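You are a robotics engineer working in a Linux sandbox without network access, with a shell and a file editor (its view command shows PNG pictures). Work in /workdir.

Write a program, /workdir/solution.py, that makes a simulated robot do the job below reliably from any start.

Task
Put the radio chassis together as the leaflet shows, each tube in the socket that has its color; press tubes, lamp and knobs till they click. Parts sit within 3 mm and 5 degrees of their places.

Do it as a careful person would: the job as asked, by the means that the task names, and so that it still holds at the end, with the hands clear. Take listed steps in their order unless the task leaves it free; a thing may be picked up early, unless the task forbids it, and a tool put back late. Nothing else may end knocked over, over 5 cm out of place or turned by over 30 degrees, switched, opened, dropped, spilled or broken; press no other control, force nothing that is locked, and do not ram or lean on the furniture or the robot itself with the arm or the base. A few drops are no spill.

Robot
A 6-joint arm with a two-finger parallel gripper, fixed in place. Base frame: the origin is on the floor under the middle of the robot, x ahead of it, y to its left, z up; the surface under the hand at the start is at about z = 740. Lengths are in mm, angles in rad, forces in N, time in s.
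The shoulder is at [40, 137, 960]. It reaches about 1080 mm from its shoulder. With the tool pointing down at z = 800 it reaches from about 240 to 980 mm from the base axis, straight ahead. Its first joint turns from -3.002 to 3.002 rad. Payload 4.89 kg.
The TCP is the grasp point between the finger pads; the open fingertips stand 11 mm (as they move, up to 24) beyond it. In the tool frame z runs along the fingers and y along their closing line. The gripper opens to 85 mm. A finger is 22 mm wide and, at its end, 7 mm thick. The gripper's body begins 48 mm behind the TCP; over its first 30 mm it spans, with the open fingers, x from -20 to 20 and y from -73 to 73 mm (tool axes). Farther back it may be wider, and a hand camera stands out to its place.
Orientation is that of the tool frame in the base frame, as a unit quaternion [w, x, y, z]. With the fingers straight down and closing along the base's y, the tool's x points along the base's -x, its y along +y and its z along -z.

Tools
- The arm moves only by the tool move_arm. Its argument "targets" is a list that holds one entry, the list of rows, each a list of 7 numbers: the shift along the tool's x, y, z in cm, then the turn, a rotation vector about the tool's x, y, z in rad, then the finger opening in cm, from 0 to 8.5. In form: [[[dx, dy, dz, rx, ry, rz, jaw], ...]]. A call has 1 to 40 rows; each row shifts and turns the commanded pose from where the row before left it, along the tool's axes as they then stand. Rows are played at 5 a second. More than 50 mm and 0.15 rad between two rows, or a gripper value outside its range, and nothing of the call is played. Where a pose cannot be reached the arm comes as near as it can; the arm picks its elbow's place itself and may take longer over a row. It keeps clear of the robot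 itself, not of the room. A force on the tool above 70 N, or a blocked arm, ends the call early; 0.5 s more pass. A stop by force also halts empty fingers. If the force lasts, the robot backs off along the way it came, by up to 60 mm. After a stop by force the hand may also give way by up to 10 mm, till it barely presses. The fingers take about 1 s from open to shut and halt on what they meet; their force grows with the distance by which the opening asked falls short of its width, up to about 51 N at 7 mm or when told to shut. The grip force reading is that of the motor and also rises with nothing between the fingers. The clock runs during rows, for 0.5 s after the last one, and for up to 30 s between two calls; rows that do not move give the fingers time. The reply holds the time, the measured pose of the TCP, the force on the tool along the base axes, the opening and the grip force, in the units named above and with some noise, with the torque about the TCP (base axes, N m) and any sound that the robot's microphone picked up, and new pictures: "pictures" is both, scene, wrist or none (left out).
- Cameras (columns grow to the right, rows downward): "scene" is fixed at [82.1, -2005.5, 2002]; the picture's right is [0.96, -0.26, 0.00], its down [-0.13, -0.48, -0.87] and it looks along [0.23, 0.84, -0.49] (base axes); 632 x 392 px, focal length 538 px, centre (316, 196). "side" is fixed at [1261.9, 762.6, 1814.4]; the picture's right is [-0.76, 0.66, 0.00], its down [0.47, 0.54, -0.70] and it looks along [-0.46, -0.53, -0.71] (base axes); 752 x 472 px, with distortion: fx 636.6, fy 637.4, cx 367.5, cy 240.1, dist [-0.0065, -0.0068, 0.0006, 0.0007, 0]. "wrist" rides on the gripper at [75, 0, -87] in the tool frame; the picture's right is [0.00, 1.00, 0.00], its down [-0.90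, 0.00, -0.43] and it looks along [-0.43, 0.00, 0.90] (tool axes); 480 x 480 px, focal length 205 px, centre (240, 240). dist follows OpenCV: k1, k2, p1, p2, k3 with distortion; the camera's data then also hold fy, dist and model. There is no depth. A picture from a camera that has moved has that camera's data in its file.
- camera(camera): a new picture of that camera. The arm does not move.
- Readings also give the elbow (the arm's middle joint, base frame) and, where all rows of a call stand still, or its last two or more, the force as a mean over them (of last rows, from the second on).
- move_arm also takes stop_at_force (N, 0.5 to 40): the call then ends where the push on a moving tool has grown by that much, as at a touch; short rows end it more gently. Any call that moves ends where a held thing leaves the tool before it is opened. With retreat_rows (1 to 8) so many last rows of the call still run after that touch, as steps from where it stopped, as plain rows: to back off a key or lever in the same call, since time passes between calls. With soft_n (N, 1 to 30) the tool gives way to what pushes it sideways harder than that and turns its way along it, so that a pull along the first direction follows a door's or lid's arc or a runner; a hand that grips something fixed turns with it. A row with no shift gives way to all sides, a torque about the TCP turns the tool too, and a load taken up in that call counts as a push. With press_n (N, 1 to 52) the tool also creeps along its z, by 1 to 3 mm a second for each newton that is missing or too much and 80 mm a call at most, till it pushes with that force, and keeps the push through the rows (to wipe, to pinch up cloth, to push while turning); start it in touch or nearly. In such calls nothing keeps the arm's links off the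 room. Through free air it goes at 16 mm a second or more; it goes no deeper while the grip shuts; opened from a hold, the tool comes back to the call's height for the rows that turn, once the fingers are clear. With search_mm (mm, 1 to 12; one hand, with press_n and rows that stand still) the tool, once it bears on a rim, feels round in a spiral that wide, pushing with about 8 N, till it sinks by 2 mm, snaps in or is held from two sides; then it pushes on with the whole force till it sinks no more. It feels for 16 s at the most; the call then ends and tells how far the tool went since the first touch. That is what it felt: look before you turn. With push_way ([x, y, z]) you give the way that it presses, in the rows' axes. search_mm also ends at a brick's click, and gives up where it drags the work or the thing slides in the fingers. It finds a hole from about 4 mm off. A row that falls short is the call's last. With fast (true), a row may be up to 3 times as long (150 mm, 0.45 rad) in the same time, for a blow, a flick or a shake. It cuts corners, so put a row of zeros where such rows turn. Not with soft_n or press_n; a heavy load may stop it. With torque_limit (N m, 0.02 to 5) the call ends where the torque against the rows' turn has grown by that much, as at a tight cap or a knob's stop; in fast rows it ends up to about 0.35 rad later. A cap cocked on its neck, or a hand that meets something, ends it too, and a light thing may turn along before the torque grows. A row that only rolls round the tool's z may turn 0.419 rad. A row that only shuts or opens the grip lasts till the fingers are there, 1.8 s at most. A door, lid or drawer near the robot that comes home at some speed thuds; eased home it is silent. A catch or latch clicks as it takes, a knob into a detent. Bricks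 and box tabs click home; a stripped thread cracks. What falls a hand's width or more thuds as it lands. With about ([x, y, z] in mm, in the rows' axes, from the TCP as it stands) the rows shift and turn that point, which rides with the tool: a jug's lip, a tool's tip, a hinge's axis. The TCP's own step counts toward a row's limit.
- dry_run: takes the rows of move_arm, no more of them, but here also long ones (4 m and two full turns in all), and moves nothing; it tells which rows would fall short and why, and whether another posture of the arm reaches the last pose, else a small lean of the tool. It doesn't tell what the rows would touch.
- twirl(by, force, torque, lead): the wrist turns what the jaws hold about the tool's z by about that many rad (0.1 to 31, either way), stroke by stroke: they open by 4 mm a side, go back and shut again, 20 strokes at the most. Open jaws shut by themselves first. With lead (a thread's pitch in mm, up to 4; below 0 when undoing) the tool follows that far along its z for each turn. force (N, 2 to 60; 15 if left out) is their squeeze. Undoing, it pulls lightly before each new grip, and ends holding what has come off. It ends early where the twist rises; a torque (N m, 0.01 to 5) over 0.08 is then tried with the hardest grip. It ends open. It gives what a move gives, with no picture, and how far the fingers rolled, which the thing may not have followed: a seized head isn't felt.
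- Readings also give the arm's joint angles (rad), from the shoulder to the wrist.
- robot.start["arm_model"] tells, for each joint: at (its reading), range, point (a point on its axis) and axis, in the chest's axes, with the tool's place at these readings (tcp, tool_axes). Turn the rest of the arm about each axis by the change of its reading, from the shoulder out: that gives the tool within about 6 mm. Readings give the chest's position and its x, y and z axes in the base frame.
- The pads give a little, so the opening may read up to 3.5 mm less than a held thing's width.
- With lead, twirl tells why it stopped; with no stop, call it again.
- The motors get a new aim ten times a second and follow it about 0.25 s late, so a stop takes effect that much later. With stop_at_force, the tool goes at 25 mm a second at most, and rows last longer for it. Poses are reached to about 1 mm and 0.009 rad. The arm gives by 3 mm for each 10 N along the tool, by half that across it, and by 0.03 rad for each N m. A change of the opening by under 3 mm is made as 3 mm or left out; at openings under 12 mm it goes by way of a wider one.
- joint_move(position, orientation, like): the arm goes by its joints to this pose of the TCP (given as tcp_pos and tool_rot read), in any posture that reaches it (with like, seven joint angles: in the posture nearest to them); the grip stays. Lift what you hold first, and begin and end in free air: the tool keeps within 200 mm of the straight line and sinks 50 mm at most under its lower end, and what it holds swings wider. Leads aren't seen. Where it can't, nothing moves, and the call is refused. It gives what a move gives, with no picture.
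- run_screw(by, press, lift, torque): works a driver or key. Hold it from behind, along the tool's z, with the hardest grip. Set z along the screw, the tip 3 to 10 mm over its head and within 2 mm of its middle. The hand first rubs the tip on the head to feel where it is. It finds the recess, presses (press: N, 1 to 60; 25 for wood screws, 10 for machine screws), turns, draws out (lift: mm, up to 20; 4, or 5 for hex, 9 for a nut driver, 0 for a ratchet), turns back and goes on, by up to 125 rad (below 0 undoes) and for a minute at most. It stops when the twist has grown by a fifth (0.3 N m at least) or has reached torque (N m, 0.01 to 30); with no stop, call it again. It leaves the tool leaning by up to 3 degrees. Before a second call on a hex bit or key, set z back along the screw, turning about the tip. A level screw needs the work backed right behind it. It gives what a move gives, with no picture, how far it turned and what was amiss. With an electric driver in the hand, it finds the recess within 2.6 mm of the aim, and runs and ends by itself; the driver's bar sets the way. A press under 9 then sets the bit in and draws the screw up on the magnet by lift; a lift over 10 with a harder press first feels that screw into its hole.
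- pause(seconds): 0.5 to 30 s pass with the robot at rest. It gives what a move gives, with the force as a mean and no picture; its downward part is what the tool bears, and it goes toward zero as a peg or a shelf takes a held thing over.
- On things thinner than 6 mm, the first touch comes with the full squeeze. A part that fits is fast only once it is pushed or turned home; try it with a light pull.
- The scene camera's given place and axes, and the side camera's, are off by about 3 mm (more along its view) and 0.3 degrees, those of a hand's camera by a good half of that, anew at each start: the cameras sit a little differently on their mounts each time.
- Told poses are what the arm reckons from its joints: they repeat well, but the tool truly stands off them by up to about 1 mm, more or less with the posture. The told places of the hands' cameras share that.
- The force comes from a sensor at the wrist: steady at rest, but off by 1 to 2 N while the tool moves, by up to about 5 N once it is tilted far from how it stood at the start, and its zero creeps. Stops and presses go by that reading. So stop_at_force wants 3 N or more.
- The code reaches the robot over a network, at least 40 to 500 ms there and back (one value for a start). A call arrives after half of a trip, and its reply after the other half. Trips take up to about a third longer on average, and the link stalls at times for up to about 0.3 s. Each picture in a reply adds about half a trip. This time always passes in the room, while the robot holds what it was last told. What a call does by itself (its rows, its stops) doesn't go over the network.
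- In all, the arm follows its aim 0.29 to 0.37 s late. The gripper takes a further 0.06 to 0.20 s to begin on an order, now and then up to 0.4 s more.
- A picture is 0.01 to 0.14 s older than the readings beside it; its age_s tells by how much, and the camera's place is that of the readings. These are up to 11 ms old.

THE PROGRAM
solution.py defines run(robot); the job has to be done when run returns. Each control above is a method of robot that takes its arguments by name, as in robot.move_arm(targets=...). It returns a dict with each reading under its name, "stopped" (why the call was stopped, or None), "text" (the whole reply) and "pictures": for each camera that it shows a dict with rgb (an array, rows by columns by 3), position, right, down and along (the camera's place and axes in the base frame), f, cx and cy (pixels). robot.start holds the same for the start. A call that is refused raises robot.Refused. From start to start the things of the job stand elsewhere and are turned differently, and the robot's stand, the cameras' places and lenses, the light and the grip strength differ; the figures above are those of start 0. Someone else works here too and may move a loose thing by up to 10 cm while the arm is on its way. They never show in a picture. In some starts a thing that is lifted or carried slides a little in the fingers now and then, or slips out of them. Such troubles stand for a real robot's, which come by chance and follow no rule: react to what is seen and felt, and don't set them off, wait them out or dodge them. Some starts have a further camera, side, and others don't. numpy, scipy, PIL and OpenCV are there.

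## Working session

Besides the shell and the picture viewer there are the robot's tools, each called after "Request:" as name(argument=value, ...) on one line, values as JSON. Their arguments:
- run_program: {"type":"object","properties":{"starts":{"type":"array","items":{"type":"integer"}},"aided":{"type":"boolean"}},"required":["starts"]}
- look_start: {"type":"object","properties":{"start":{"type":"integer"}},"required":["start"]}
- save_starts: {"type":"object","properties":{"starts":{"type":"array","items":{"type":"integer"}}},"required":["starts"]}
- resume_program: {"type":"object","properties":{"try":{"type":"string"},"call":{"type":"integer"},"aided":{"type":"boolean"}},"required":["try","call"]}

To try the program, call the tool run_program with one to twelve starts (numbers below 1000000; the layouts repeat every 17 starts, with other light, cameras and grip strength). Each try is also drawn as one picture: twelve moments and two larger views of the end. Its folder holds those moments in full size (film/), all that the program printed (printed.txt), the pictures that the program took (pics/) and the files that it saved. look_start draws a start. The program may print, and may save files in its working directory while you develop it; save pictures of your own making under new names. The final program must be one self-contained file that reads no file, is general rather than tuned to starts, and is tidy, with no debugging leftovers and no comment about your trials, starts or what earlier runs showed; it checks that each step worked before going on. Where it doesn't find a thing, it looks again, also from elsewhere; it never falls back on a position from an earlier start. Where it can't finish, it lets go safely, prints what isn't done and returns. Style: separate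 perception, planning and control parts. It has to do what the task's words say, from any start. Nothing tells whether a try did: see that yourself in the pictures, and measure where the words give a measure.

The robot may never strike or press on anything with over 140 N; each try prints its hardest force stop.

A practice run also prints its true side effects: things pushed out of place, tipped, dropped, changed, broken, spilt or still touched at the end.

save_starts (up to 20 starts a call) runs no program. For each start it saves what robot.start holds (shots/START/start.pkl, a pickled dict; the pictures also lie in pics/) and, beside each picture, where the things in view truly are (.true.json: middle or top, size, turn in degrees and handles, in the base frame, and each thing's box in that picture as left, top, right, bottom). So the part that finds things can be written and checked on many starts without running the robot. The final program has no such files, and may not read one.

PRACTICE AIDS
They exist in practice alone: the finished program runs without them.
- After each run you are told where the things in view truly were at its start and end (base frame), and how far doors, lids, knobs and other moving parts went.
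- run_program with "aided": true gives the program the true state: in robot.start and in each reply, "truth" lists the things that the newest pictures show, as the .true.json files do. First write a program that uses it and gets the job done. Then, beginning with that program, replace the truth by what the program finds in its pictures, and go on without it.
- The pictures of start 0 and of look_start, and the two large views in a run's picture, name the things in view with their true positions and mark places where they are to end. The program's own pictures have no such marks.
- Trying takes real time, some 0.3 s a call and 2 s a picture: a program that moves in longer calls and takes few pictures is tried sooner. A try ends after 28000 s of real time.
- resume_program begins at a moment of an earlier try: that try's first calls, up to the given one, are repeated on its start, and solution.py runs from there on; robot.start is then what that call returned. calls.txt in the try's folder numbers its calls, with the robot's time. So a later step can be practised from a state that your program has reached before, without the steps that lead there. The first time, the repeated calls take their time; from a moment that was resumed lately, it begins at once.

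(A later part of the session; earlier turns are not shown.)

```bash
cd /workdir && cat src/d_planning.py
```

```text
# ======================================================================================
# Planning
# ======================================================================================

BACK_OFF = 45.0
LIFT = 35.0
HOVER = 14.0
ROOM = 12.0
CARRY_HEIGHT = 105.0
MAX_LEAN = 1.45
REGRASP_COST = 1.5
LOWEST_ANGLES, HIGHEST_ANGLES = np.array([-2.0, -1.5, -0.91, -2.95]), np.array([2.0, 1.5, 1.3, 2.95])
SLACK = 0.05


class Kinematics:
    """The arm's joint angles in closed form, in the posture that it starts in."""

    def __init__(self, start):
        model = start['arm_model']
        points, axes = np.array(model['point']), np.array(model['axis'])
        self.base = points[0] + start['chest position']
        self.upper, self.fore = (length(np.cross(points[b] - points[a], axes[1])) for a, b in ((1, 3), (3, 4)))
        self.side = dot(points[5] - points[0], axes[1])
        self.wrist = abs(dot(points[6] - points[5], axes[5]))
        self.hand = dot(model['tcp'] - points[5], axes[6])

    def solve(self, tools):
        """Returns the angles (turret, pitch, swing, roll) that make up the tools' orientations,
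        the elbow's bend, and points along the wrist and the forearm."""
        x, z = tools[..., :3, 0], tools[..., :3, 2]
        centre = tools[..., :3, 3] - self.hand * z - self.base
        turret = (np.arctan2(centre[..., 1], centre[..., 0])
                  - np.arcsin(np.clip(self.side / length(centre[..., :2]), -1, 1)))
        ahead = np.stack([np.cos(turret), np.sin(turret), 0 * turret], -1)
        left = np.cross(UP, ahead)
        link = unit(np.cross(z, left))
        angles = np.stack([turret, np.arctan2(-link[..., 2], dot(link, ahead)), np.arcsin(np.clip(dot(z, left), -1, 1)),
                           np.arctan2(dot(np.cross(x, link), z), -dot(link, x))], -1)
        corner = centre - self.wrist * link
        out, up = dot(corner, ahead), corner[..., 2]
        bend = np.arccos(np.clip((out ** 2 + up ** 2 - self.upper ** 2 - self.fore ** 2) / (2 * self.upper * self.fore), -1, 1))
        lift = np.arctan2(out, up) - np.arctan2(self.fore * np.sin(bend), self.upper + self.fore * np.cos(bend))
        elbow = self.upper * (np.sin(lift)[..., None] * ahead + np.cos(lift)[..., None] * UP)
        end = corner - self.side * left
        links = [(centre + 100 * z, centre - 25 * z), (centre, corner - 25 * link), (corner, end - 25 * left),
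                 (end, (end + elbow) / 2)]
        return angles, bend, self.base + np.stack([a + t * (b - a) for a, b in links for t in np.linspace(0, 1, 6)], -2)

    def reaches(self, tools, slack=0.0):
        """Which poses the joints reach with the hand clear of the forearm and of the robot's body."""
        angles, bend, _ = self.solve(tools)
        folding = bend + 0.5 * np.maximum(-0.6 - angles[..., 1], 0)
        return ((bend > 0.2 - slack) & (folding < 2.38 + slack)
                & np.all((angles > LOWEST_ANGLES - slack) & (angles < HIGHEST_ANGLES + slack), -1))

    def strain(self, tools):
        """A cost of each pose for the arm; infinite where it can't be reached."""
        angles, bend, _ = self.solve(tools)
        return np.where(self.reaches(tools), 3 * np.maximum(0.55 - bend, 0) + 0.01 * angles[..., 3] ** 2, np.inf)

    def upright(self, tool):
        """The pose with the wrist straightened, so that the fingers point down."""
        turret, _, _, roll = self.solve(tool)[0]
        return moved(about(Z, turret) @ DOWN @ about(Z, roll), tool[:3, 3])

    def between(self, start, goal):
        """Poses along a straight line that start and end gently, with the wrist turning within its range."""
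        angles = self.solve(np.array([start, goal]))[0]
        size = max(length(goal[:3, 3] - start[:3, 3]) / 30, np.abs(angles[1] - angles[0]).sum() / 0.095)
        t = (1 - np.cos(np.linspace(0, np.pi, int(size) + 3)[1:, None])) / 2
        turret, pitch, swing, roll = (angles[0] + t * (angles[1] - angles[0])).T
        rotation = about(Z, turret) @ about(Y, pitch) @ about(X, swing) @ DOWN @ about(Z, roll)
        return moved(rotation, start[:3, 3] + t * (goal[:3, 3] - start[:3, 3]))


class Obstacles:
    """The table, the leaflet behind the chassis and the things in the scene, less those left out."""

    def __init__(self, scene, kinematics, *without):
        self.kinematics, self.scene = kinematics, scene
        clouds = [apply(thing.pose, thing.shape.cloud) for thing in scene.things(*without)]
        self.points = np.vstack([[[0, 0, scene.floor + 9]], *clouds])
        self.points = self.points[self.points[:, 2] > scene.floor + 2]
        self.tree = cKDTree(self.points)

    def over_planes(self, points):
        return np.minimum(points[..., 2] - self.scene.floor, self.scene.leaflet_gap(points))

    def gap(self, points, limit):
        return np.minimum(self.tree.query(points, distance_upper_bound=limit)[0], self.over_planes(points))

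    def clearance(self, tools, opening, load=None):
        """How far the hand, the arm and a load (points in the tool frame) stay from everything, up to ROOM."""
        boxes = hand_boxes(round(opening)) + ATTACHMENTS
        low, high = np.array([box.low for box in boxes]), np.array([box.high for box in boxes])
        corners = np.vstack([list(product(*zip(a, b))) for a, b in zip(low, high)])
        hand = apply(tools, corners)
        gaps = np.minimum(self.over_planes(hand).min(-1), ROOM)
        gaps = np.minimum(gaps, (self.gap(self.kinematics.solve(tools)[2], 52 + ROOM).min(-1) - 52))
        if load is not None:
            gaps = np.minimum(gaps, self.gap(apply(tools, load), ROOM).min(-1))
        near = self.points[np.all((self.points > hand.min((0, 1)) - ROOM) & (self.points < hand.max((0, 1)) + ROOM), 1)]
        for k in np.flatnonzero(gaps > 0):
            local = (near - tools[k, :3, 3]) @ tools[k, :3, :3]
            local = local[(local[:, 2] < high[0, 2] + ROOM) & (np.abs(local[:, 1]) < high[:, 1].max() + ROOM)]
            local = local[(np.abs(local[:, 0]) < 20 + ROOM) | (local[:, 2] < ROOM - 78)][:, None]
            if len(local):
                outside = np.maximum(np.maximum(low - local, local - high), 0)
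                gaps[k] = min(gaps[k], np.sqrt(dot(outside, outside).min()))
        return gaps


@dataclass
class Stance:
    """A pose of the tool on a part, and the opening with which the fingers come or go."""
    cost: float
    tool: np.ndarray = None
    opening: float = 0.0


@dataclass
class Transfer:
    """One move of a part: to its seat, or to a rest on the table from which it can be taken better."""
    cost: float
    width: float
    pick: Stance
    place: Stance
    target: np.ndarray
    seat: Seat = None


def backed_off(tool, distance=BACK_OFF):
    return tool @ shift(z=-distance)


class Planner:
    """Chooses grasps, viewpoints and routes that are within reach and clear of everything known."""

    def __init__(self, scene, start):
        self.scene, self.kinematics = scene, Kinematics(start)

    def obstacles(self, *without):
        return Obstacles(self.scene, self.kinematics, *without)

    @staticmethod
    def spins(part, pose):
        """The poses in which the part is the same; for a round one, one of them has y level."""
        if part.symmetry:
            return pose @ about(Z, np.arange(part.symmetry) * 2 * np.pi / part.symmetry)
        return pose @ about(Z, np.arctan2(pose[2, 1], pose[2, 0] + 1e-9) + np.arange(24) * np.pi / 12)

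    def stance(self, tools, width, obstacles, lift, plays, shunned=()):
        """The best of these poses for taking or leaving a part. `plays` pairs spare openings with costs."""
        lean = np.arccos(np.clip(-tools[:, 2, 2], -1, 1))
        if lean.min() > MAX_LEAN:
            return Stance(np.inf)
        costs = 0.25 * lean ** 2 + 3 * tools[:, 2, 1] ** 2 * (np.abs(tools[:, 2, 1]) > 0.55)
        for failed in shunned:
            costs += 3 * ((length((tools - failed)[:, :3, 3]) < 9) & (length(rotation_vector(inverse(failed) @ tools)) < 0.35))
        costs = costs + np.maximum.reduce([self.kinematics.strain(poses) for poses in
                                           (tools, backed_off(tools), moved(tools, lift * UP))])
        best = Stance(np.inf)
        for k in np.argsort(costs):
            if costs[k] >= best.cost or lean[k] > MAX_LEAN:
                continue
            shut = obstacles.clearance(tools[k:k + 1], width)[0]
            if shut > 1.2:
                shut = min(shut, obstacles.clearance(moved(tools[k], np.outer([10, 25, lift], UP)), width).min())
            for play, drawback in plays if shut > 1.2 else ():
                opening = min(width + play, FULL_OPENING)
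                gap = min(shut, obstacles.clearance(backed_off(tools[k], np.array([0, 12, 28, BACK_OFF])), opening).min())
                cost = costs[k] + drawback + 1.5 * max(1 - gap / 6, 0) ** 2 + 0.1 * (1 - gap / ROOM)
                if gap > 1.2 and cost < best.cost:
                    best = Stance(cost, tools[k], opening)
                if gap >= shut:
                    break
        return best

    def placement(self, part, grip, width, target, seat, obstacles):
        """The best stance in which to leave a part that is held with this grip at a target."""
        return self.stance(self.spins(part, target) @ grip, width, obstacles, seat.depth + HOVER if seat else LIFT, ((7, 0),))

    def corrected(self, stance, part, grip, width, target, seat):
        """The stance adapted to a new grip and target. Where room is short, a slight tilt is let pass."""
        obstacles, pose = self.obstacles(part), stance.tool @ inverse(grip)
        goal = part.spun_like(target, pose)
        tools = [goal @ grip]
        if length(rotation_vector(inverse(goal) @ pose)) < 0.06:
            tools.append(moved(stance.tool, (goal - pose)[:3, 3]))
        for tool in tools:
            if obstacles.clearance(tool[None], stance.opening)[0] > 0.3 and self.kinematics.reaches(tool, SLACK / 2):
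                return replace(stance, tool=tool)
        return self.placement(part, grip, width, target, seat, obstacles)

    def picker(self, part, pose, obstacles):
        """A function that gives the best stance for taking a part in this pose with a grasp."""
        sources, plays = self.spins(part, pose), ((16, 0), (10, 0.2), (6, 0.6))
        return lru_cache(None)(lambda grasp: self.stance(sources @ grasp.tool, grasp.width, obstacles, LIFT, plays, part.shunned))

    def transfer(self, part, choices, picker, target, seat, obstacles, bound=np.inf):
        """The best way to move a part to a target with one of these grasps; None if all cost `bound` or more."""
        best = None
        for grasp in sorted(choices, key=lambda grasp: grasp.cost):
            cost = grasp.cost if seat else 0.4 * grasp.cost
            if cost >= bound:
                break
            pick = picker(grasp)
            if cost + pick.cost < bound:
                place = self.placement(part, grasp.tool, grasp.width, target, seat, obstacles)
                if cost + pick.cost + place.cost < bound:
                    bound = cost + pick.cost + place.cost
                    best = Transfer(bound, grasp.width, pick, place, target, seat)
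        return best

    def staging_spot(self, obstacles):
        """The roomiest place on the table between the trays and the chassis."""
        corners = np.array([thing.pose[:3, 3] for thing in (self.scene.chassis, *self.scene.trays) if thing.pose is not None])
        spots = np.random.default_rng(0).dirichlet(np.ones(len(corners)), 300) @ corners
        spot = spots[np.argmax(obstacles.tree.query(spots)[0])]
        return np.array([*spot[:2], self.scene.floor])

    def staging_poses(self, part, obstacles, rests=None):
        """Poses on the free table in several directions: in these rests, or else in those that are easy to take."""
        spot, poses = self.staging_spot(obstacles), []
        for rest in rests or part.rests[1 if part.name in ('lamp', 'speaker') else 0:2]:
            turns = part.symmetry if abs(rest[2, 2]) > 0.999 else 1
            poses += list(about(Z, spread(0, 2 * np.pi / turns, 1.05 if turns == 1 else 0.5)) @ rest) if turns else [rest]
        return [moved(pose, spot - apply(pose, part.shape.middle) * (1, 1, 0) - apply(pose, part.shape.cloud)[:, 2].min() * UP)
                for pose in poses]

    def first_transfer(self, part, pose, seat, obstacles, stages, bound=np.inf):
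        """The first move on the cheapest way to the seat that passes one pose of each stage at most."""
        picker = self.picker(part, pose, obstacles)
        best = self.transfer(part, part.grasps, picker, self.scene.seat_pose(seat), seat, obstacles, bound)
        for rest in stages[0] if stages else ():
            left = (best.cost if best else bound) - REGRASP_COST
            first = self.transfer(part, part.grasps, picker, rest, None, obstacles, left)
            onward = first and self.first_transfer(part, rest, seat, obstacles, stages[1:], left - first.cost)
            if onward:
                best = replace(first, cost=first.cost + onward.cost + REGRASP_COST)
        return best

    def removal(self, part, *ignored):
        """A move of a part to the free table by any grip that there is room for; or None."""
        obstacles, choices, best = self.obstacles(part, *ignored), makeshift_grasps(part), None
        picker = self.picker(part, part.pose, obstacles)
        for rests, lift in ((part.rests, 0), ([part.pose], 7)):
            for rest in [] if best else self.staging_poses(part, obstacles, rests):
                bound = best.cost if best else np.inf
                best = self.transfer(part, choices, picker, moved(rest, lift * UP), None, obstacles, bound) or best
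        return best

    def next_transfer(self, part, seat):
        """The next move on the way of a part to its seat, or None."""
        obstacles = self.obstacles(part)
        easy, every = (self.staging_poses(part, obstacles, rests) for rests in (None, part.rests))
        best = (self.first_transfer(part, part.pose, seat, obstacles, [easy])
                or self.first_transfer(part, part.pose, seat, obstacles, [every, easy]))
        if best and best.pick.cost < 3:
            return best
        removal = self.removal(part)
        return removal if removal and (not best or removal.pick.cost < best.pick.cost - 1.5) else best

    def way_to_table(self, part, grip, width):
        """The best way to put a held part down, or None."""
        obstacles = self.obstacles(part)
        for rests in (None, part.rests, [part.pose]):
            places = [(self.placement(part, grip, width, rest, None, obstacles), rest)
                      for rest in self.staging_poses(part, obstacles, rests)]
            place, rest = min(places, key=lambda entry: entry[0].cost)
            if place.tool is not None:
                return Transfer(place.cost, width, None, place, rest)
        return None

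    def clearing(self, part):
        """The part, or else a neighbour that hems it in, with a move to the free table; or None.

        A seated neighbour is taken only if it lifts out easily and the part can then be gripped.
        """
        if removal := self.removal(part):
            return part, removal
        scene = self.scene
        fast = [seat.part for seat in scene.seats if seat.clicks or seat.depth > LIFT / 3]
        gaps = {other: length(other.middle - part.middle) - other.shape.radius
                for other in scene.things(part, scene.chassis, *scene.trays, *fast)}
        for other in sorted(gaps, key=gaps.get)[:4]:
            helps = gaps[other] < 80 and (other in scene.loose_parts() or self.removal(part, other))
            if helps and (removal := self.removal(other)):
                return other, removal
        return None

    def lift(self, part, tool, width):
        """The step by which to lift a part: straight up, unless something hangs over it."""
        obstacles, back = self.obstacles(part), inverse(part.pose)
        points = apply(back, obstacles.points[length(obstacles.points - part.middle) < part.shape.radius + 1.5 * LIFT])

        def cost(step):
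            swept = part.shape.blocks(points, np.tile(rotate(back, -step), (len(points), 1)), 0.3)
            cramped = obstacles.clearance(moved(tool, np.outer(np.linspace(0.15, 1, 7), step)), width).min() < 0.5
            return swept.sum() + 50 * cramped + 0.3 * length(step[:2])

        return min(LIFT * np.vstack([UP] + [UP + slant * circle(1, 1) for slant in (0.4, 0.9)]), key=cost)

    def pressing(self, part):
        """The stance in which the shut fingertips lie on top of a part."""
        heart = apply(part.pose, (part.shape.cloud[:, 2].max() - 8) * Z)
        tools = [frame(origin=heart) @ about(Z, heading) @ about(Y, lean) @ DOWN @ shift(z=-8 - finger_reach(0))
                 for heading in np.arange(24) * np.pi / 12 for lean in (0, 0.15, 0.3, 0.45)]
        return self.stance(np.array(tools), 0, self.obstacles(part), HOVER, ((0, 0),))

    def overview(self, height, spacing):
        """Poses in arcs at a height over the table, from which the camera covers all of it."""
        poses = []
        for k, radius in enumerate(spread(490, 930, spacing)):
            for angle in spread(-1.05, 0.8, 1.3 * spacing / radius)[::1 if k % 2 else -1]:
                poses.append(self.raised(about(Z, angle) @ shift(radius, 0, self.scene.floor) @ DOWN, self.scene.floor + height))
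        return poses

    def viewpoint(self, point, heading, slant, distance=210):
        """A free pose of the tool, as near as can be to one whose camera looks at the point that way."""
        changes = np.array(list(product((0, 0.4, -0.4, 0.9, -0.9, 1.5, -1.5, 2.3, -2.3, 3.1), (0, 0.15, 0.3, 0.5), (0, 25, 55, 100))))
        headings, slants, distances = (changes + (heading, slant, distance)).T
        tools = about(Z, headings) @ about(Y, 0.3 - slants) @ DOWN
        sight = rotate(about(Z, headings) @ about(Y, -slants), -UP)
        tools = moved(tools, point - distances[:, None] * sight - rotate(tools, self.scene.camera.mount[:3, 3]))
        costs = self.kinematics.strain(tools) + np.abs(changes) @ (1, 2, 0.01)
        obstacles = self.obstacles()
        for k in np.argsort(costs)[:np.isfinite(costs).sum()]:
            if tools[k, 2, 3] > self.scene.floor + CARRY_HEIGHT + 15 and obstacles.clearance(tools[k:k + 1], FULL_OPENING)[0] >= ROOM:
                return tools[k]
        return None

    def raised(self, tool, height):
        """The pose brought up to this height, and drawn toward the robot as far as the arm's reach demands."""
        inward = unit((self.kinematics.base - tool[:3, 3]) * (1, 1, 0))
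        poses = moved(tool, max(height - tool[2, 3], 0) * UP + np.outer(np.arange(0, 200, 8), inward))
        return poses[np.argmax(self.kinematics.reaches(poses, SLACK / 2))]

    def route(self, start, goal, opening, held=None, grip=None):
        """Poses from start to goal, if need be by way of a pose nearer to the robot; or None."""
        direct = self.arch(start, goal, opening, held, grip)
        if direct is not None or not self.kinematics.reaches(goal, SLACK):
            return direct
        halfway = moved(self.kinematics.upright(goal), (start - goal)[:3, 3] / 2)
        via = self.raised(halfway, self.scene.floor + 260)
        legs = [self.arch(a, b, opening, held, grip) for a, b in ((start, via), (via, goal))]
        return None if any(leg is None for leg in legs) else np.concatenate(legs)

    def arch(self, start, goal, opening, held, grip):
        """Poses that rise from start, pass over everything and come down to goal; or None."""
        obstacles = self.obstacles(held)
        load = apply(inverse(grip), held.shape.cloud[::3]) if held else None
        lowest = np.vstack([[[0, 0, 25]], load]) if held else np.array([[0, 0, 25]])
        hang = max(-rotate(pose, lowest)[:, 2].min() for pose in (start, goal))
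        short = length(goal[:3, 3] - start[:3, 3]) < 60
        for height in self.scene.floor + hang + np.arange(30 if short else CARRY_HEIGHT, 300, 15):
            first, last = self.raised(start, height), self.raised(goal, height)
            legs = [self.kinematics.between(a, b) for a, b in ((start, first), (first, last), (last, goal))]
            if not all(self.kinematics.reaches(leg[:-1], SLACK).all() for leg in legs[1:]):
                continue
            gaps = [obstacles.clearance(leg, opening, carried).min() for leg, carried in zip(legs, (None, load, load))]
            if gaps[1] >= ROOM - 2 and min(gaps) > 0.5:
                return np.concatenate([leg for leg in legs if not np.allclose(leg[0], leg[-1], atol=1e-5)] or legs[-1:])
        return None
```

```bash
cd /workdir && cat src/e_control.py src/z_dev.py
```

```text
# ======================================================================================
# Control
# ======================================================================================

ATTEMPTS = 8
ON_RIM = 3.5


class Trouble(Exception):
    """A step didn't work."""


class Arm:
    """Turns poses into the robot's calls, and keeps track of the pose that the robot is told to hold."""

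    def __init__(self, robot):
        self.robot, self.reply = robot, robot.start
        self.aim, self.opening, self.clicks = self.pose, FULL_OPENING, 0

    @property
    def pose(self):
        return read_pose(self.reply)

    @property
    def force(self):
        return np.array(self.reply.get('mean force', self.reply['contact_force']))

    @property
    def width(self):
        return self.reply['gripper_width']

    def follow(self, poses, rest=2, **options):
        """Moves through the poses and rests for some rows. False if the robot stopped short."""
        poses = np.array([self.aim, *poses, *[poses[-1]] * rest])
        steps = inverse(poses[:-1]) @ poses[1:]
        rows = np.c_[steps[:, :3, 3] / 10, rotation_vector(steps), np.full(len(steps), self.opening / 10)]
        for chunk in np.array_split(rows, -(-len(rows) // 40)):
            self.reply = self.robot.move_arm(targets=[chunk.tolist()], **options)
            self.clicks += 'snap' in self.reply['text']
            trace(self, poses[-1], options)  # dev
            if self.reply['stopped'] or 'out of reach' in self.reply['text']:
                self.aim = self.pose
                return False
        self.aim = poses[-1]
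        return True

    def slide(self, goal, step=10.0, **options):
        """Moves straight to a pose near by, in rows of this length."""
        offset, twist = goal[:3, 3] - self.aim[:3, 3], rotation_vector(goal @ inverse(self.aim))
        t = np.linspace(0, 1, 2 + int(max(length(offset) / step, length(twist) / 0.06)))[1:, None]
        return self.follow(moved(turn(t * twist) @ frame(self.aim[:3, :3]), self.aim[:3, 3] + t * offset), **options)

    def settle(self, share=0.5):
        """Brings the reckoned aim nearer to the measured pose; for use at rest in free air."""
        pose = self.pose
        self.aim = moved(turned(self.aim, share * rotation_vector(pose @ inverse(self.aim)), self.aim[:3, 3]),
                         share * (pose[:3, 3] - self.aim[:3, 3]))

    def set_fingers(self, opening):
        self.opening = min(opening, FULL_OPENING)
        self.follow([self.aim])

    def feel_for_hole(self, force):
        """Lets the robot feel round for the hole under a part that bears on its rim."""
        self.follow([self.aim], press_n=force, search_mm=4, push_way=(-self.aim[2, :3]).tolist())
        self.aim = self.pose

    def press_till_click(self, free_force, limit, lowest):
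        """Pushes down ever harder, till a click is heard, the force is at its limit or the tool at its lowest."""
        clicks = self.clicks
        for force in (*np.arange(14, limit, 7), limit):
            missing = force - (self.force - free_force)[2]
            if self.clicks > clicks or self.pose[2, 3] < lowest:
                break
            if missing > 1 and not self.slide(moved(self.aim, -max(0.33 * missing, 1.2) * UP), 1.5):
                break

    def unload(self, free_force):
        """Eases off till the tool barely presses."""
        for _ in range(3):
            push = (self.force - free_force)[2]
            if push > 4:
                self.slide(moved(self.aim, max(0.33 * (push - 1), 1.2) * UP), 4)


class Assembly:
    """Does the job: looks round, then fills the leaflet's seats in turn and checks each."""

    def __init__(self, robot):
        self.arm = Arm(robot)
        self.scene = Scene(robot.start)
        self.planner = Planner(self.scene, robot.start)
        self.held = self.grip = self.taken_from = None
        self.silent = []

    # ---- Moving and looking

    def go(self, goal, **options):
        """Moves to a pose, over everything that is known."""
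        route = self.planner.route(self.arm.aim, goal, self.arm.width, self.held, self.grip)
        if route is None:
            raise Trouble('there is no free way')
        if not self.arm.follow(route, rest=3, **options):
            raise Trouble('the arm stopped on its way')
        self.arm.settle()

    def rise(self):
        """Lifts the hand clear by feel; where that is stopped, with the wrist straightening on the way."""
        arm, kinematics, height = self.arm, self.planner.kinematics, self.scene.floor + 170
        if not arm.slide(self.planner.raised(arm.aim, height), 5, stop_at_force=10):
            arm.follow(kinematics.between(arm.aim, self.planner.raised(kinematics.upright(arm.aim), height)), stop_at_force=10)

    def view_from(self, pose):
        self.go(pose, pictures='wrist')
        return self.last_view()

    def last_view(self):
        view = View(self.arm.reply, self.scene.camera)
        if self.held:
            self.held.pose = view.tool @ inverse(self.grip)
        keep(self, view)  # dev
        return view

    def look_from(self, poses):
        """Pictures from those of the poses that there is a free way to."""
        views = []
        for pose in poses:
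            if pose is not None and self.planner.route(self.arm.aim, pose, self.arm.width, self.held, self.grip) is not None:
                views.append(self.view_from(pose))
        if not views:
            raise Trouble('there is no free place to look from')
        return views

    def look_round(self, point, headings, slants, distance):
        """Pictures of a point from several sides; the headings count from the robot's line of sight."""
        bearing = np.arctan2(*(point - self.planner.kinematics.base)[1::-1])
        roll = self.planner.kinematics.solve(self.arm.aim)[0][3]
        return self.look_from([self.planner.viewpoint(point, bearing + heading, slant, distance)
                               for heading, slant in zip(sorted(headings, reverse=roll < 0), cycle(slants))])

    def survey(self):
        """Finds the chassis, the trays and the parts."""
        scene, views = self.scene, []
        for height, spacing in ((270, 220), (205, 150)):
            views += self.look_from(self.planner.overview(height, spacing))
            scene.camera.learn_light(views)
            if scene.find_anywhere(scene.chassis, views):
                break
        else:
            raise Trouble('the chassis is not to be seen')
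        views += self.look_round(scene.chassis.middle, (-2.4, -1.5, -0.8, 0, 0.8, 1.5, 2.4), (0.3, 0.9), 250)
        scene.calibrate(views)
        scene.find_leaflet(views)
        volume = scene.volume(scene.trays, views, *TABLE_AREA, 40)
        trays = [tray for tray in scene.trays if scene.find_fixture(tray, volume, views, scene.clear_of_fixtures)]
        for tray in trays:
            views += self.look_round(tray.middle + 20 * UP, (-2.6, -1.7, -0.85, 0, 0.85, 1.7, 2.6), (0.35, 0.6), 275)
            scene.adjust_tray(tray, views)
        if not scene.find_parts(views):
            views += self.look_from(self.planner.overview(205, 150))
            scene.find_parts(views)
        for tray in trays:
            scene.adjust_tray(tray, views)

    def search(self, thing):
        """Looks for a thing round the place where it was last, and then all over the table. Returns the pictures."""
        scene, views = self.scene, []
        if thing in scene.parts:
            thing.lose()
        place = thing.lost_at if thing.pose is None else thing.middle
        if place is not None:
            place, reach = np.array([*place[:2], scene.floor + 25]), 135 + thing.shape.radius
            views = self.look_round(place, (-2.2, -1.1, 0, 1.1, 2.2), (0.35, 0.55), 230 + thing.shape.radius / 2)
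            displaced = scene.drop_doubted(scene.things(thing, scene.chassis, *scene.trays), views)
            found = scene.find_again(thing, views, [place], reach)
            for part in displaced:
                scene.find_again(part, views, [part.lost_at], 100 + part.shape.radius)
            if found:
                return views
        views += self.look_round(scene.chassis.middle, (-2.6, -1.6, -0.5, 0.5, 1.6, 2.6), (0.1, 0.45), 260)
        views += self.look_from(self.planner.overview(225, 150))
        if not scene.find_anywhere(thing, views):
            raise Trouble(f'the {thing.name} is not to be seen')
        return views

    def inspect(self, part):
        """Takes a fresh look at a part and its neighbours, and finds what has moved. Returns the pictures."""
        scene = self.scene
        views = [] if part.pose is None else self.look_round(part.middle, (-0.7, 0.7), (0.45,), 200)
        if not (views and scene.track(part, views, 2.5)):
            earlier = scene.nearest_views(self.search(part), part.middle, 5)
            views = self.look_round(part.middle, (-0.7, 0.7), (0.3,), 200)
            if scene.doubts(part, views) or not scene.track(part, earlier + views):
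                part.lose()
                raise Trouble('it cannot be made out')
        for thing in [thing for thing in scene.things(part, *scene.seated_parts()) if scene.doubts(thing, views)]:
            self.search(thing)
        return views

    def find_dot(self, can, views):
        """Settles which end of a can has the dot, looking at its ends if need be."""
        for sign in (1, -1):
            if self.scene.turn_dot_up(can, views):
                return
            heading = np.arctan2(*(-sign * can.pose[1::-1, 2]))
            views = self.look_from([self.planner.viewpoint(can.middle, heading, 0.7, 200)])
        if not self.scene.turn_dot_up(can, views):
            raise Trouble('its dot is not to be seen')

    # ---- Handling

    def take(self, part, transfer, views):
        """Grips a part and lifts it."""
        arm, scene, planned = self.arm, self.scene, part.pose
        arm.set_fingers(transfer.pick.opening)
        view = self.view_from(backed_off(transfer.pick.tool))
        if scene.doubts(part, [view]):
            raise Trouble('it is no longer where it was')
        scene.track(part, views + [view])
        tool = part.spun_like(part.pose, planned) @ inverse(planned) @ transfer.pick.tool
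        if length((tool - transfer.pick.tool)[:3, 3]) > 3:
            raise Trouble('it has shifted')
        tool = backed_off(tool, -part.sink)
        if not arm.slide(tool, 2.5, stop_at_force=6):
            if length((arm.pose - tool)[:3, 3]) > 2.5:
                part.shunned.append(tool)
                arm.slide(backed_off(tool))
                raise Trouble('the fingers met something')
            arm.slide(backed_off(arm.aim, 1.2))
        grip = inverse(part.pose) @ tool @ shift(*(apply(inverse(tool), arm.pose[:3, 3]) * (1, 0, 1)))
        arm.set_fingers(0)
        if not -4.5 < arm.width - transfer.width < 2.5:
            part.shunned.append(tool)
            arm.set_fingers(max(transfer.pick.opening, arm.width + 6))
            arm.slide(backed_off(tool))
            raise Trouble('the fingers did not meet it rightly')
        self.held, self.grip, part.failures = part, grip, -1
        self.taken_from = replace(transfer, place=transfer.pick, target=part.pose, seat=None)
        if not arm.slide(moved(arm.aim, self.planner.lift(part, tool, transfer.width)), 7, rest=0):
            raise Trouble('the lift was stopped')

    def still_holds(self):
        return self.arm.width > max(self.taken_from.width - 7, 1)

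    def line_up(self, transfer):
        """Holds the part over its target, by pictures of both. Returns the stance at the target."""
        scene, part, seat, stance = self.scene, self.held, transfer.seat, transfer.place
        for _ in range(5):
            view = self.view_from(moved(stance.tool, ((seat.depth if seat else 0) + HOVER) * UP))
            if not self.still_holds():
                raise Trouble('it slipped out of the fingers')
            grip = scene.track_held(part, self.grip, view, self.taken_from.pick.tool)
            if grip is None:
                raise Trouble('it cannot be made out in the fingers')
            self.grip, part.pose = grip, view.tool @ inverse(grip)
            if seat and not scene.track_chassis(view):
                self.search(scene.chassis)
            target = scene.seat_pose(seat) if seat else transfer.target
            previous, stance = stance.tool, self.planner.corrected(stance, part, grip, transfer.width, target, seat)
            if stance.tool is None:
                raise Trouble('it has slid too far in the fingers')
            if length((stance.tool - previous)[:3, 3]) < 2.5 and length(rotation_vector(inverse(previous) @ stance.tool)) < 0.04:
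                return stance
        raise Trouble('it keeps shifting in the fingers')

    def insert(self, tool, seat):
        """Lowers the held part into its seat, and presses it as hard as the grip bears. True if it went in."""
        arm = self.arm

        def height():
            return arm.pose[2, 3] - tool[2, 3]

        arm.slide(moved(tool, (seat.depth + HOVER) * UP))
        free_force, clicks = arm.force, arm.clicks
        arm.slide(moved(tool, -10 * UP), 1.5, stop_at_force=5)
        report(f'  TOUCH {seat.name} {arm.pose[:3, 3] - tool[:3, 3]}')  # dev
        if height() > ON_RIM and arm.clicks == clicks and self.still_holds() and not any(seat.nudges):
            arm.feel_for_hole(10)
            report(f'  FELT {seat.name} {arm.pose[:3, 3] - tool[:3, 3]}')  # dev
        inside = height() < np.clip(seat.depth - 3, ON_RIM, 6.5)
        if seat.clicks and inside and arm.clicks == clicks and self.still_holds():
            arm.press_till_click(free_force, 0.45 * arm.reply['gripper_force'], arm.pose[2, 3] - 4)
        report(f'  PRESSED {seat.name} {arm.pose[:3, 3] - tool[:3, 3]} clicks {arm.clicks - clicks} F {arm.force - free_force}')  # dev
        arm.unload(free_force)
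        return inside or arm.clicks > clicks

    def press_home(self, part):
        """Presses on a part that stands in its seat with the shut fingertips. True if it clicks."""
        arm, stance, clicks = self.arm, self.planner.pressing(part), self.arm.clicks
        if stance.tool is None:
            raise Trouble('there is no room to press it')
        self.go(self.planner.raised(arm.aim, stance.tool[2, 3] + HOVER))
        arm.set_fingers(0)
        self.go(moved(stance.tool, 8 * UP))
        free_force = arm.force
        arm.slide(moved(stance.tool, -5 * UP), 1.5, stop_at_force=5)
        arm.press_till_click(free_force, 52, stance.tool[2, 3] - 7)
        report(f'  TIP {part.name} {arm.pose[:3, 3] - stance.tool[:3, 3]} F {arm.force - free_force}')  # dev
        arm.slide(moved(stance.tool, 25 * UP), 5)
        arm.settle(1.0)
        return arm.clicks > clicks

    def let_go(self, opening):
        """Opens the fingers, draws them back and takes a picture."""
        arm, part = self.arm, self.held
        part.pose, self.held = arm.pose @ inverse(self.grip), None
        arm.set_fingers(max(opening, 14))
        arm.slide(backed_off(arm.aim), 8, pictures='wrist')
        arm.settle(1.0)

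    def put_down(self, stance):
        """Lowers the held part till it rests, and lets go."""
        self.arm.slide(moved(stance.tool, -11 * UP), 1.3, stop_at_force=4)
        report(f'  DOWN {self.arm.pose[:3, 3] - stance.tool[:3, 3]}')  # dev
        self.let_go(stance.opening)

    def put_in(self, transfer):
        """Puts the held part into its seat, checks that it sits there, and sees that it has clicked."""
        arm, scene, part, seat = self.arm, self.scene, self.held, transfer.seat
        clicks = arm.clicks
        for nudge in seat.nudges:
            stance = self.line_up(transfer)
            if self.insert(moved(stance.tool, nudge * scene.chassis.pose[:3, 1]), seat):
                break
            transfer = replace(transfer, place=stance)
            arm.slide(moved(arm.aim, (stance.tool[2, 3] + seat.depth + HOVER - arm.aim[2, 3]) * UP), 4)
        else:
            raise Trouble('it does not go in')
        self.let_go(stance.opening)
        part.pose = part.spun_like(scene.seat_pose(seat), part.pose)
        views = [self.last_view()]
        if not (scene.track(part, views) and scene.is_seated(part, seat)):
            views = self.inspect(part)
        if part.name == 'coil can':
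            scene.turn_dot_up(part, views)
        if not scene.is_seated(part, seat):
            raise Trouble('it does not sit in its place')
        self.secure(part, seat, arm.clicks > clicks)

    def secure(self, part, seat, clicked):
        """Presses a part that stands in its seat home if need be, and counts the seat as filled."""
        scene = self.scene
        report(f'  SEATED {part.name} {change(part, scene.seat_pose(seat), part.pose, scene.chassis.pose)}')  # dev
        part.pose = part.spun_like(scene.seat_pose(seat), part.pose)
        if seat.clicks and not clicked and not self.press_home(part) and seat not in self.silent:
            self.silent.append(seat)
            raise Trouble('it does not click')
        seat.part = part

    def set_aside(self, part):
        """Lays a part on the free table, after those of its neighbours that leave no room for the fingers."""
        for _ in range(4):
            views = self.inspect(part)
            taken, transfer = self.planner.clearing(part) or (part, None)
            if transfer is None:
                raise Trouble('there is no way to take it')
            plan_note(taken, transfer)  # dev
            self.scene.free_seat_of(taken)
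            self.take(taken, transfer, views)
            self.put_down(self.line_up(transfer))
            if taken is part:
                return

    def clear_deck(self, seat):
        """Takes a part that has fallen on the chassis off it, unless it belongs in this seat. False if there is none."""
        for part in self.scene.loose_parts():
            if part.name != seat.name and part.failures < 3 and self.scene.is_stray(part):
                part.failures += 1
                self.set_aside(part)
                return True
        return False

    def fill(self, seat):
        """Brings a part to a seat, by way of the table if it has to be taken anew."""
        scene = self.scene
        parts = [part for part in scene.loose_parts() if part.name == seat.name]
        part = min(parts, key=lambda part: part.failures - 2 * scene.is_stray(part) - (0 if part.pose is None else 0.5 * part.pose[2, 2]))
        part.failures += 1
        for _ in range(5):
            views = self.inspect(part)
            if seat not in scene.open_seats():
                raise Trouble('an earlier step has come undone')
            if part.name == 'coil can':
                self.find_dot(part, views)
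            if scene.is_seated(part, seat):
                return self.secure(part, seat, False)
            transfer = self.planner.next_transfer(part, seat)
            if transfer is None:
                if part.failures < 2 and not scene.is_stray(part):
                    raise Trouble('it is hemmed in')
                return self.set_aside(part)
            plan_note(part, transfer)  # dev
            self.take(part, transfer, views)
            if transfer.seat:
                return self.put_in(transfer)
            self.put_down(self.line_up(transfer))
        raise Trouble('it cannot be brought into a fitting pose')

    def recover(self):
        """After trouble: puts down what is held, lifts the hand, and looks for what has slipped out of it."""
        arm, part = self.arm, self.held
        if part and self.still_holds():
            for transfer in (self.planner.way_to_table(part, self.grip, self.taken_from.width), self.taken_from):
                if transfer and self.held and self.still_holds():
                    with suppress(Trouble):
                        self.go(moved(transfer.place.tool, 25 * UP))
                        self.put_down(transfer.place)
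        if self.held and self.still_holds():
            self.put_down(Stance(0, moved(arm.aim, -200 * UP), arm.width + 10))
        if self.held:
            part.pose, self.held = arm.pose @ inverse(self.grip), None
            part.lose()
        self.rise()
        if part and part.pose is None:
            arm.set_fingers(FULL_OPENING)
            self.search(part)

    # ---- The job

    def next_seat(self):
        """The farthest empty seat of the first unfinished step. One that gave trouble twice waits for the others."""
        return min(self.scene.open_seats(), key=lambda seat: (seat.failures // 2, -seat.place[0]), default=None)

    def check_result(self):
        """Looks at the chassis with the hand clear, and frees the seats whose parts don't sit in them."""
        views = self.look_round(self.scene.chassis.middle, (-1.4, 0, 1.4), (0.35,), 290)
        self.scene.drop_doubted(self.scene.seated_parts(), views)

    def work(self):
        self.survey()
        dump(self)  # dev
        while (seat := self.next_seat()) and seat.failures < ATTEMPTS:
            try:
                if not self.clear_deck(seat):
                    self.fill(seat)
                if self.next_seat() is None:
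                    self.check_result()
            except Trouble as trouble:
                print(f'{seat.name}: {trouble}')
                report(f'TROUBLE {seat.name}: {trouble}')  # dev
                with suppress(Trouble):
                    self.recover()
            seat.failures += 1


def run(robot):
    assembly = Assembly(robot)
    try:
        assembly.work()
    except (Trouble, robot.Refused) as trouble:
        print('The job is given up:', trouble)
        with suppress(Trouble, robot.Refused):
            assembly.recover()
    missing = [seat.name for seat in assembly.scene.seats if seat.part is None]
    print('Not done: ' + ', '.join(missing) if missing else 'The radio is put together.')


import pickle, time, resource
LOGFILE = None
ONLY = None
SHOTS = []
def report(text):
    if LOGFILE: print(text, file=LOGFILE, flush=True)
def describe(part):
    if part.pose is None: return 'none'
    z = part.pose[:3, 2]
    return f'{np.round(part.middle, 1)} tilt {np.degrees(angle_between(z, UP)):.1f} az {np.degrees(np.arctan2(z[1], z[0])):.0f} yaw {np.degrees(np.arctan2(part.pose[1, 0], part.pose[0, 0])):.1f}'
def change(part, a, b, axes=np.eye(4)):
    R = axes[:3, :3]; b = part.spun_like(b, a)
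    return f'foot {np.round((b[:3, 3] - a[:3, 3]) @ R, 1)} deg {np.round(np.degrees(rotation_vector(b @ inverse(a)) @ R), 1)}'
CALLS = [0]
def trace(arm, goal, options):
    CALLS[0] += 1; r = arm.reply
    extra = [l for l in r['text'].split('\n') if l.split(':')[0] not in ('t', 'tcp_pos', 'tool_rot', 'contact_force', 'moment', 'gripper_width', 'gripper_force', 'joint angles', 'elbow', 'chest position', 'chest axes', "joints allow a turn about the tool's z of", 'mean force') and 'picture' not in l]
    report(f"    #{CALLS[0]} t{r['t']:.0f} {np.round(r['tcp_pos'], 1)} e{np.round(arm.pose[:3, 3] - goal[:3, 3], 1)} r{length(rotation_vector(inverse(goal) @ arm.pose)):.3f} F{arm.force} w{arm.width} g{r['gripper_force']} {' '.join(options)} {' '.join(extra)[:200]}")
def state(job):
    s = job.scene
    return dict(mount=s.camera.mount.copy(), floor=s.floor, leaflet=s.leaflet.pose, poses=[x.pose for x in (s.chassis, *s.trays, *s.parts)], seats=[s.parts.index(x.part) if x.part else None for x in s.seats], held=s.parts.index(job.held) if job.held else None, grip=job.grip)
def keep(job, view):
    r = dict(job.arm.reply); w = dict(r['pictures']['wrist']); w['rgb'] = cv2.imencode('.png', w['rgb'])[1]; r['pictures'] = {'wrist': w}
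    r['state'] = state(job); r['call'] = CALLS[0]; SHOTS.append(r); report(f'    view {len(SHOTS) - 1}')
def dump(job):
    report(f'SURVEYED {len(SHOTS)} views, mount {(inverse(job.scene.camera.told) @ job.scene.camera.mount)[:3, 3]} floor {job.scene.floor:.1f}')
    job.surveyed = len(SHOTS), state(job)
DROPS = 0
def skip(seat): return (ONLY is not None and not any(n in seat.name for n in ONLY)) or (DROPS and seat.failures >= 4)
plain_line_up, DROPPED = Assembly.line_up, []
def line_up_with_drop(job, transfer):
    if DROPS and transfer.seat and job.held not in DROPPED:
        DROPPED.append(job.held); arm = job.arm; rng = np.random.default_rng(int(arm.reply['t'] * 100))
        route = job.planner.route(arm.aim, moved(transfer.place.tool, (transfer.seat.depth + HOVER) * UP), arm.width, job.held, job.grip)
        if route is not None and rng.random() < DROPS:
            k = max(2, int(len(route) * rng.uniform(0.25, 1)))
            if k > 30: arm.follow(route[:k - 30 + 1], rest=0); route, k = route[k - 30 + 1:], 29
            poses = np.array([arm.aim, *route[:k + 2]]); steps = inverse(poses[:-1]) @ poses[1:]
            rows = np.c_[steps[:, :3, 3] / 10, rotation_vector(steps), np.where(np.arange(len(steps)) >= k - 2, min(8.5, arm.width / 10 + 0.8), 0)]
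            arm.reply = arm.robot.move_arm(targets=[rows.tolist()]); trace(arm, poses[-1], {}); arm.aim = arm.pose
            report(f'DROP {job.held.name} at {k}/{len(route)} chassis frame {apply(inverse(job.scene.chassis.pose), arm.pose[:3, 3]).round()}')
            arm.slide(job.planner.raised(arm.aim, job.scene.floor + 170), 5); arm.set_fingers(0)
            raise Trouble('practice drop')
    return plain_line_up(job, transfer)
Assembly.line_up = line_up_with_drop
def plan_note(part, t):
    lean = lambda s: np.degrees(np.arccos(np.clip(-s.tool[2, 2], -1, 1)))
    report(f"PLAN {part.name} {describe(part)} lean {lean(t.pick):.0f}>{lean(t.place):.0f} {'seat' if t.seat else 'stage'} cost {t.cost:.1f} open {t.pick.opening:.0f} w {t.width:.0f}")
def run(robot):
    global LOGFILE
    LOGFILE = open('log.txt', 'w'); job = Assembly(robot); t = time.process_time()
    try:
        job.work()
        print('not done:', [seat.name for seat in job.scene.seats if seat.part is None])
    finally:
        st = dict(robot.start); st.pop('truth', None); st['pictures'] = {'wrist': {k: v for k, v in st['pictures']['wrist'].items() if k != 'rgb'}}
        pickle.dump(dict(shots=SHOTS, start=st, surveyed=getattr(job, 'surveyed', None), end=state(job)), open('views.pkl', 'wb'))
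        print(f"calls {CALLS[0]} views {len(SHOTS)} t {job.arm.reply['t']:.0f} cpu {time.process_time() - t:.0f} mem {resource.getrusage(resource.RUSAGE_SELF).ru_maxrss // 1024}")
np.set_printoptions(suppress=True, linewidth=170, precision=2)
```

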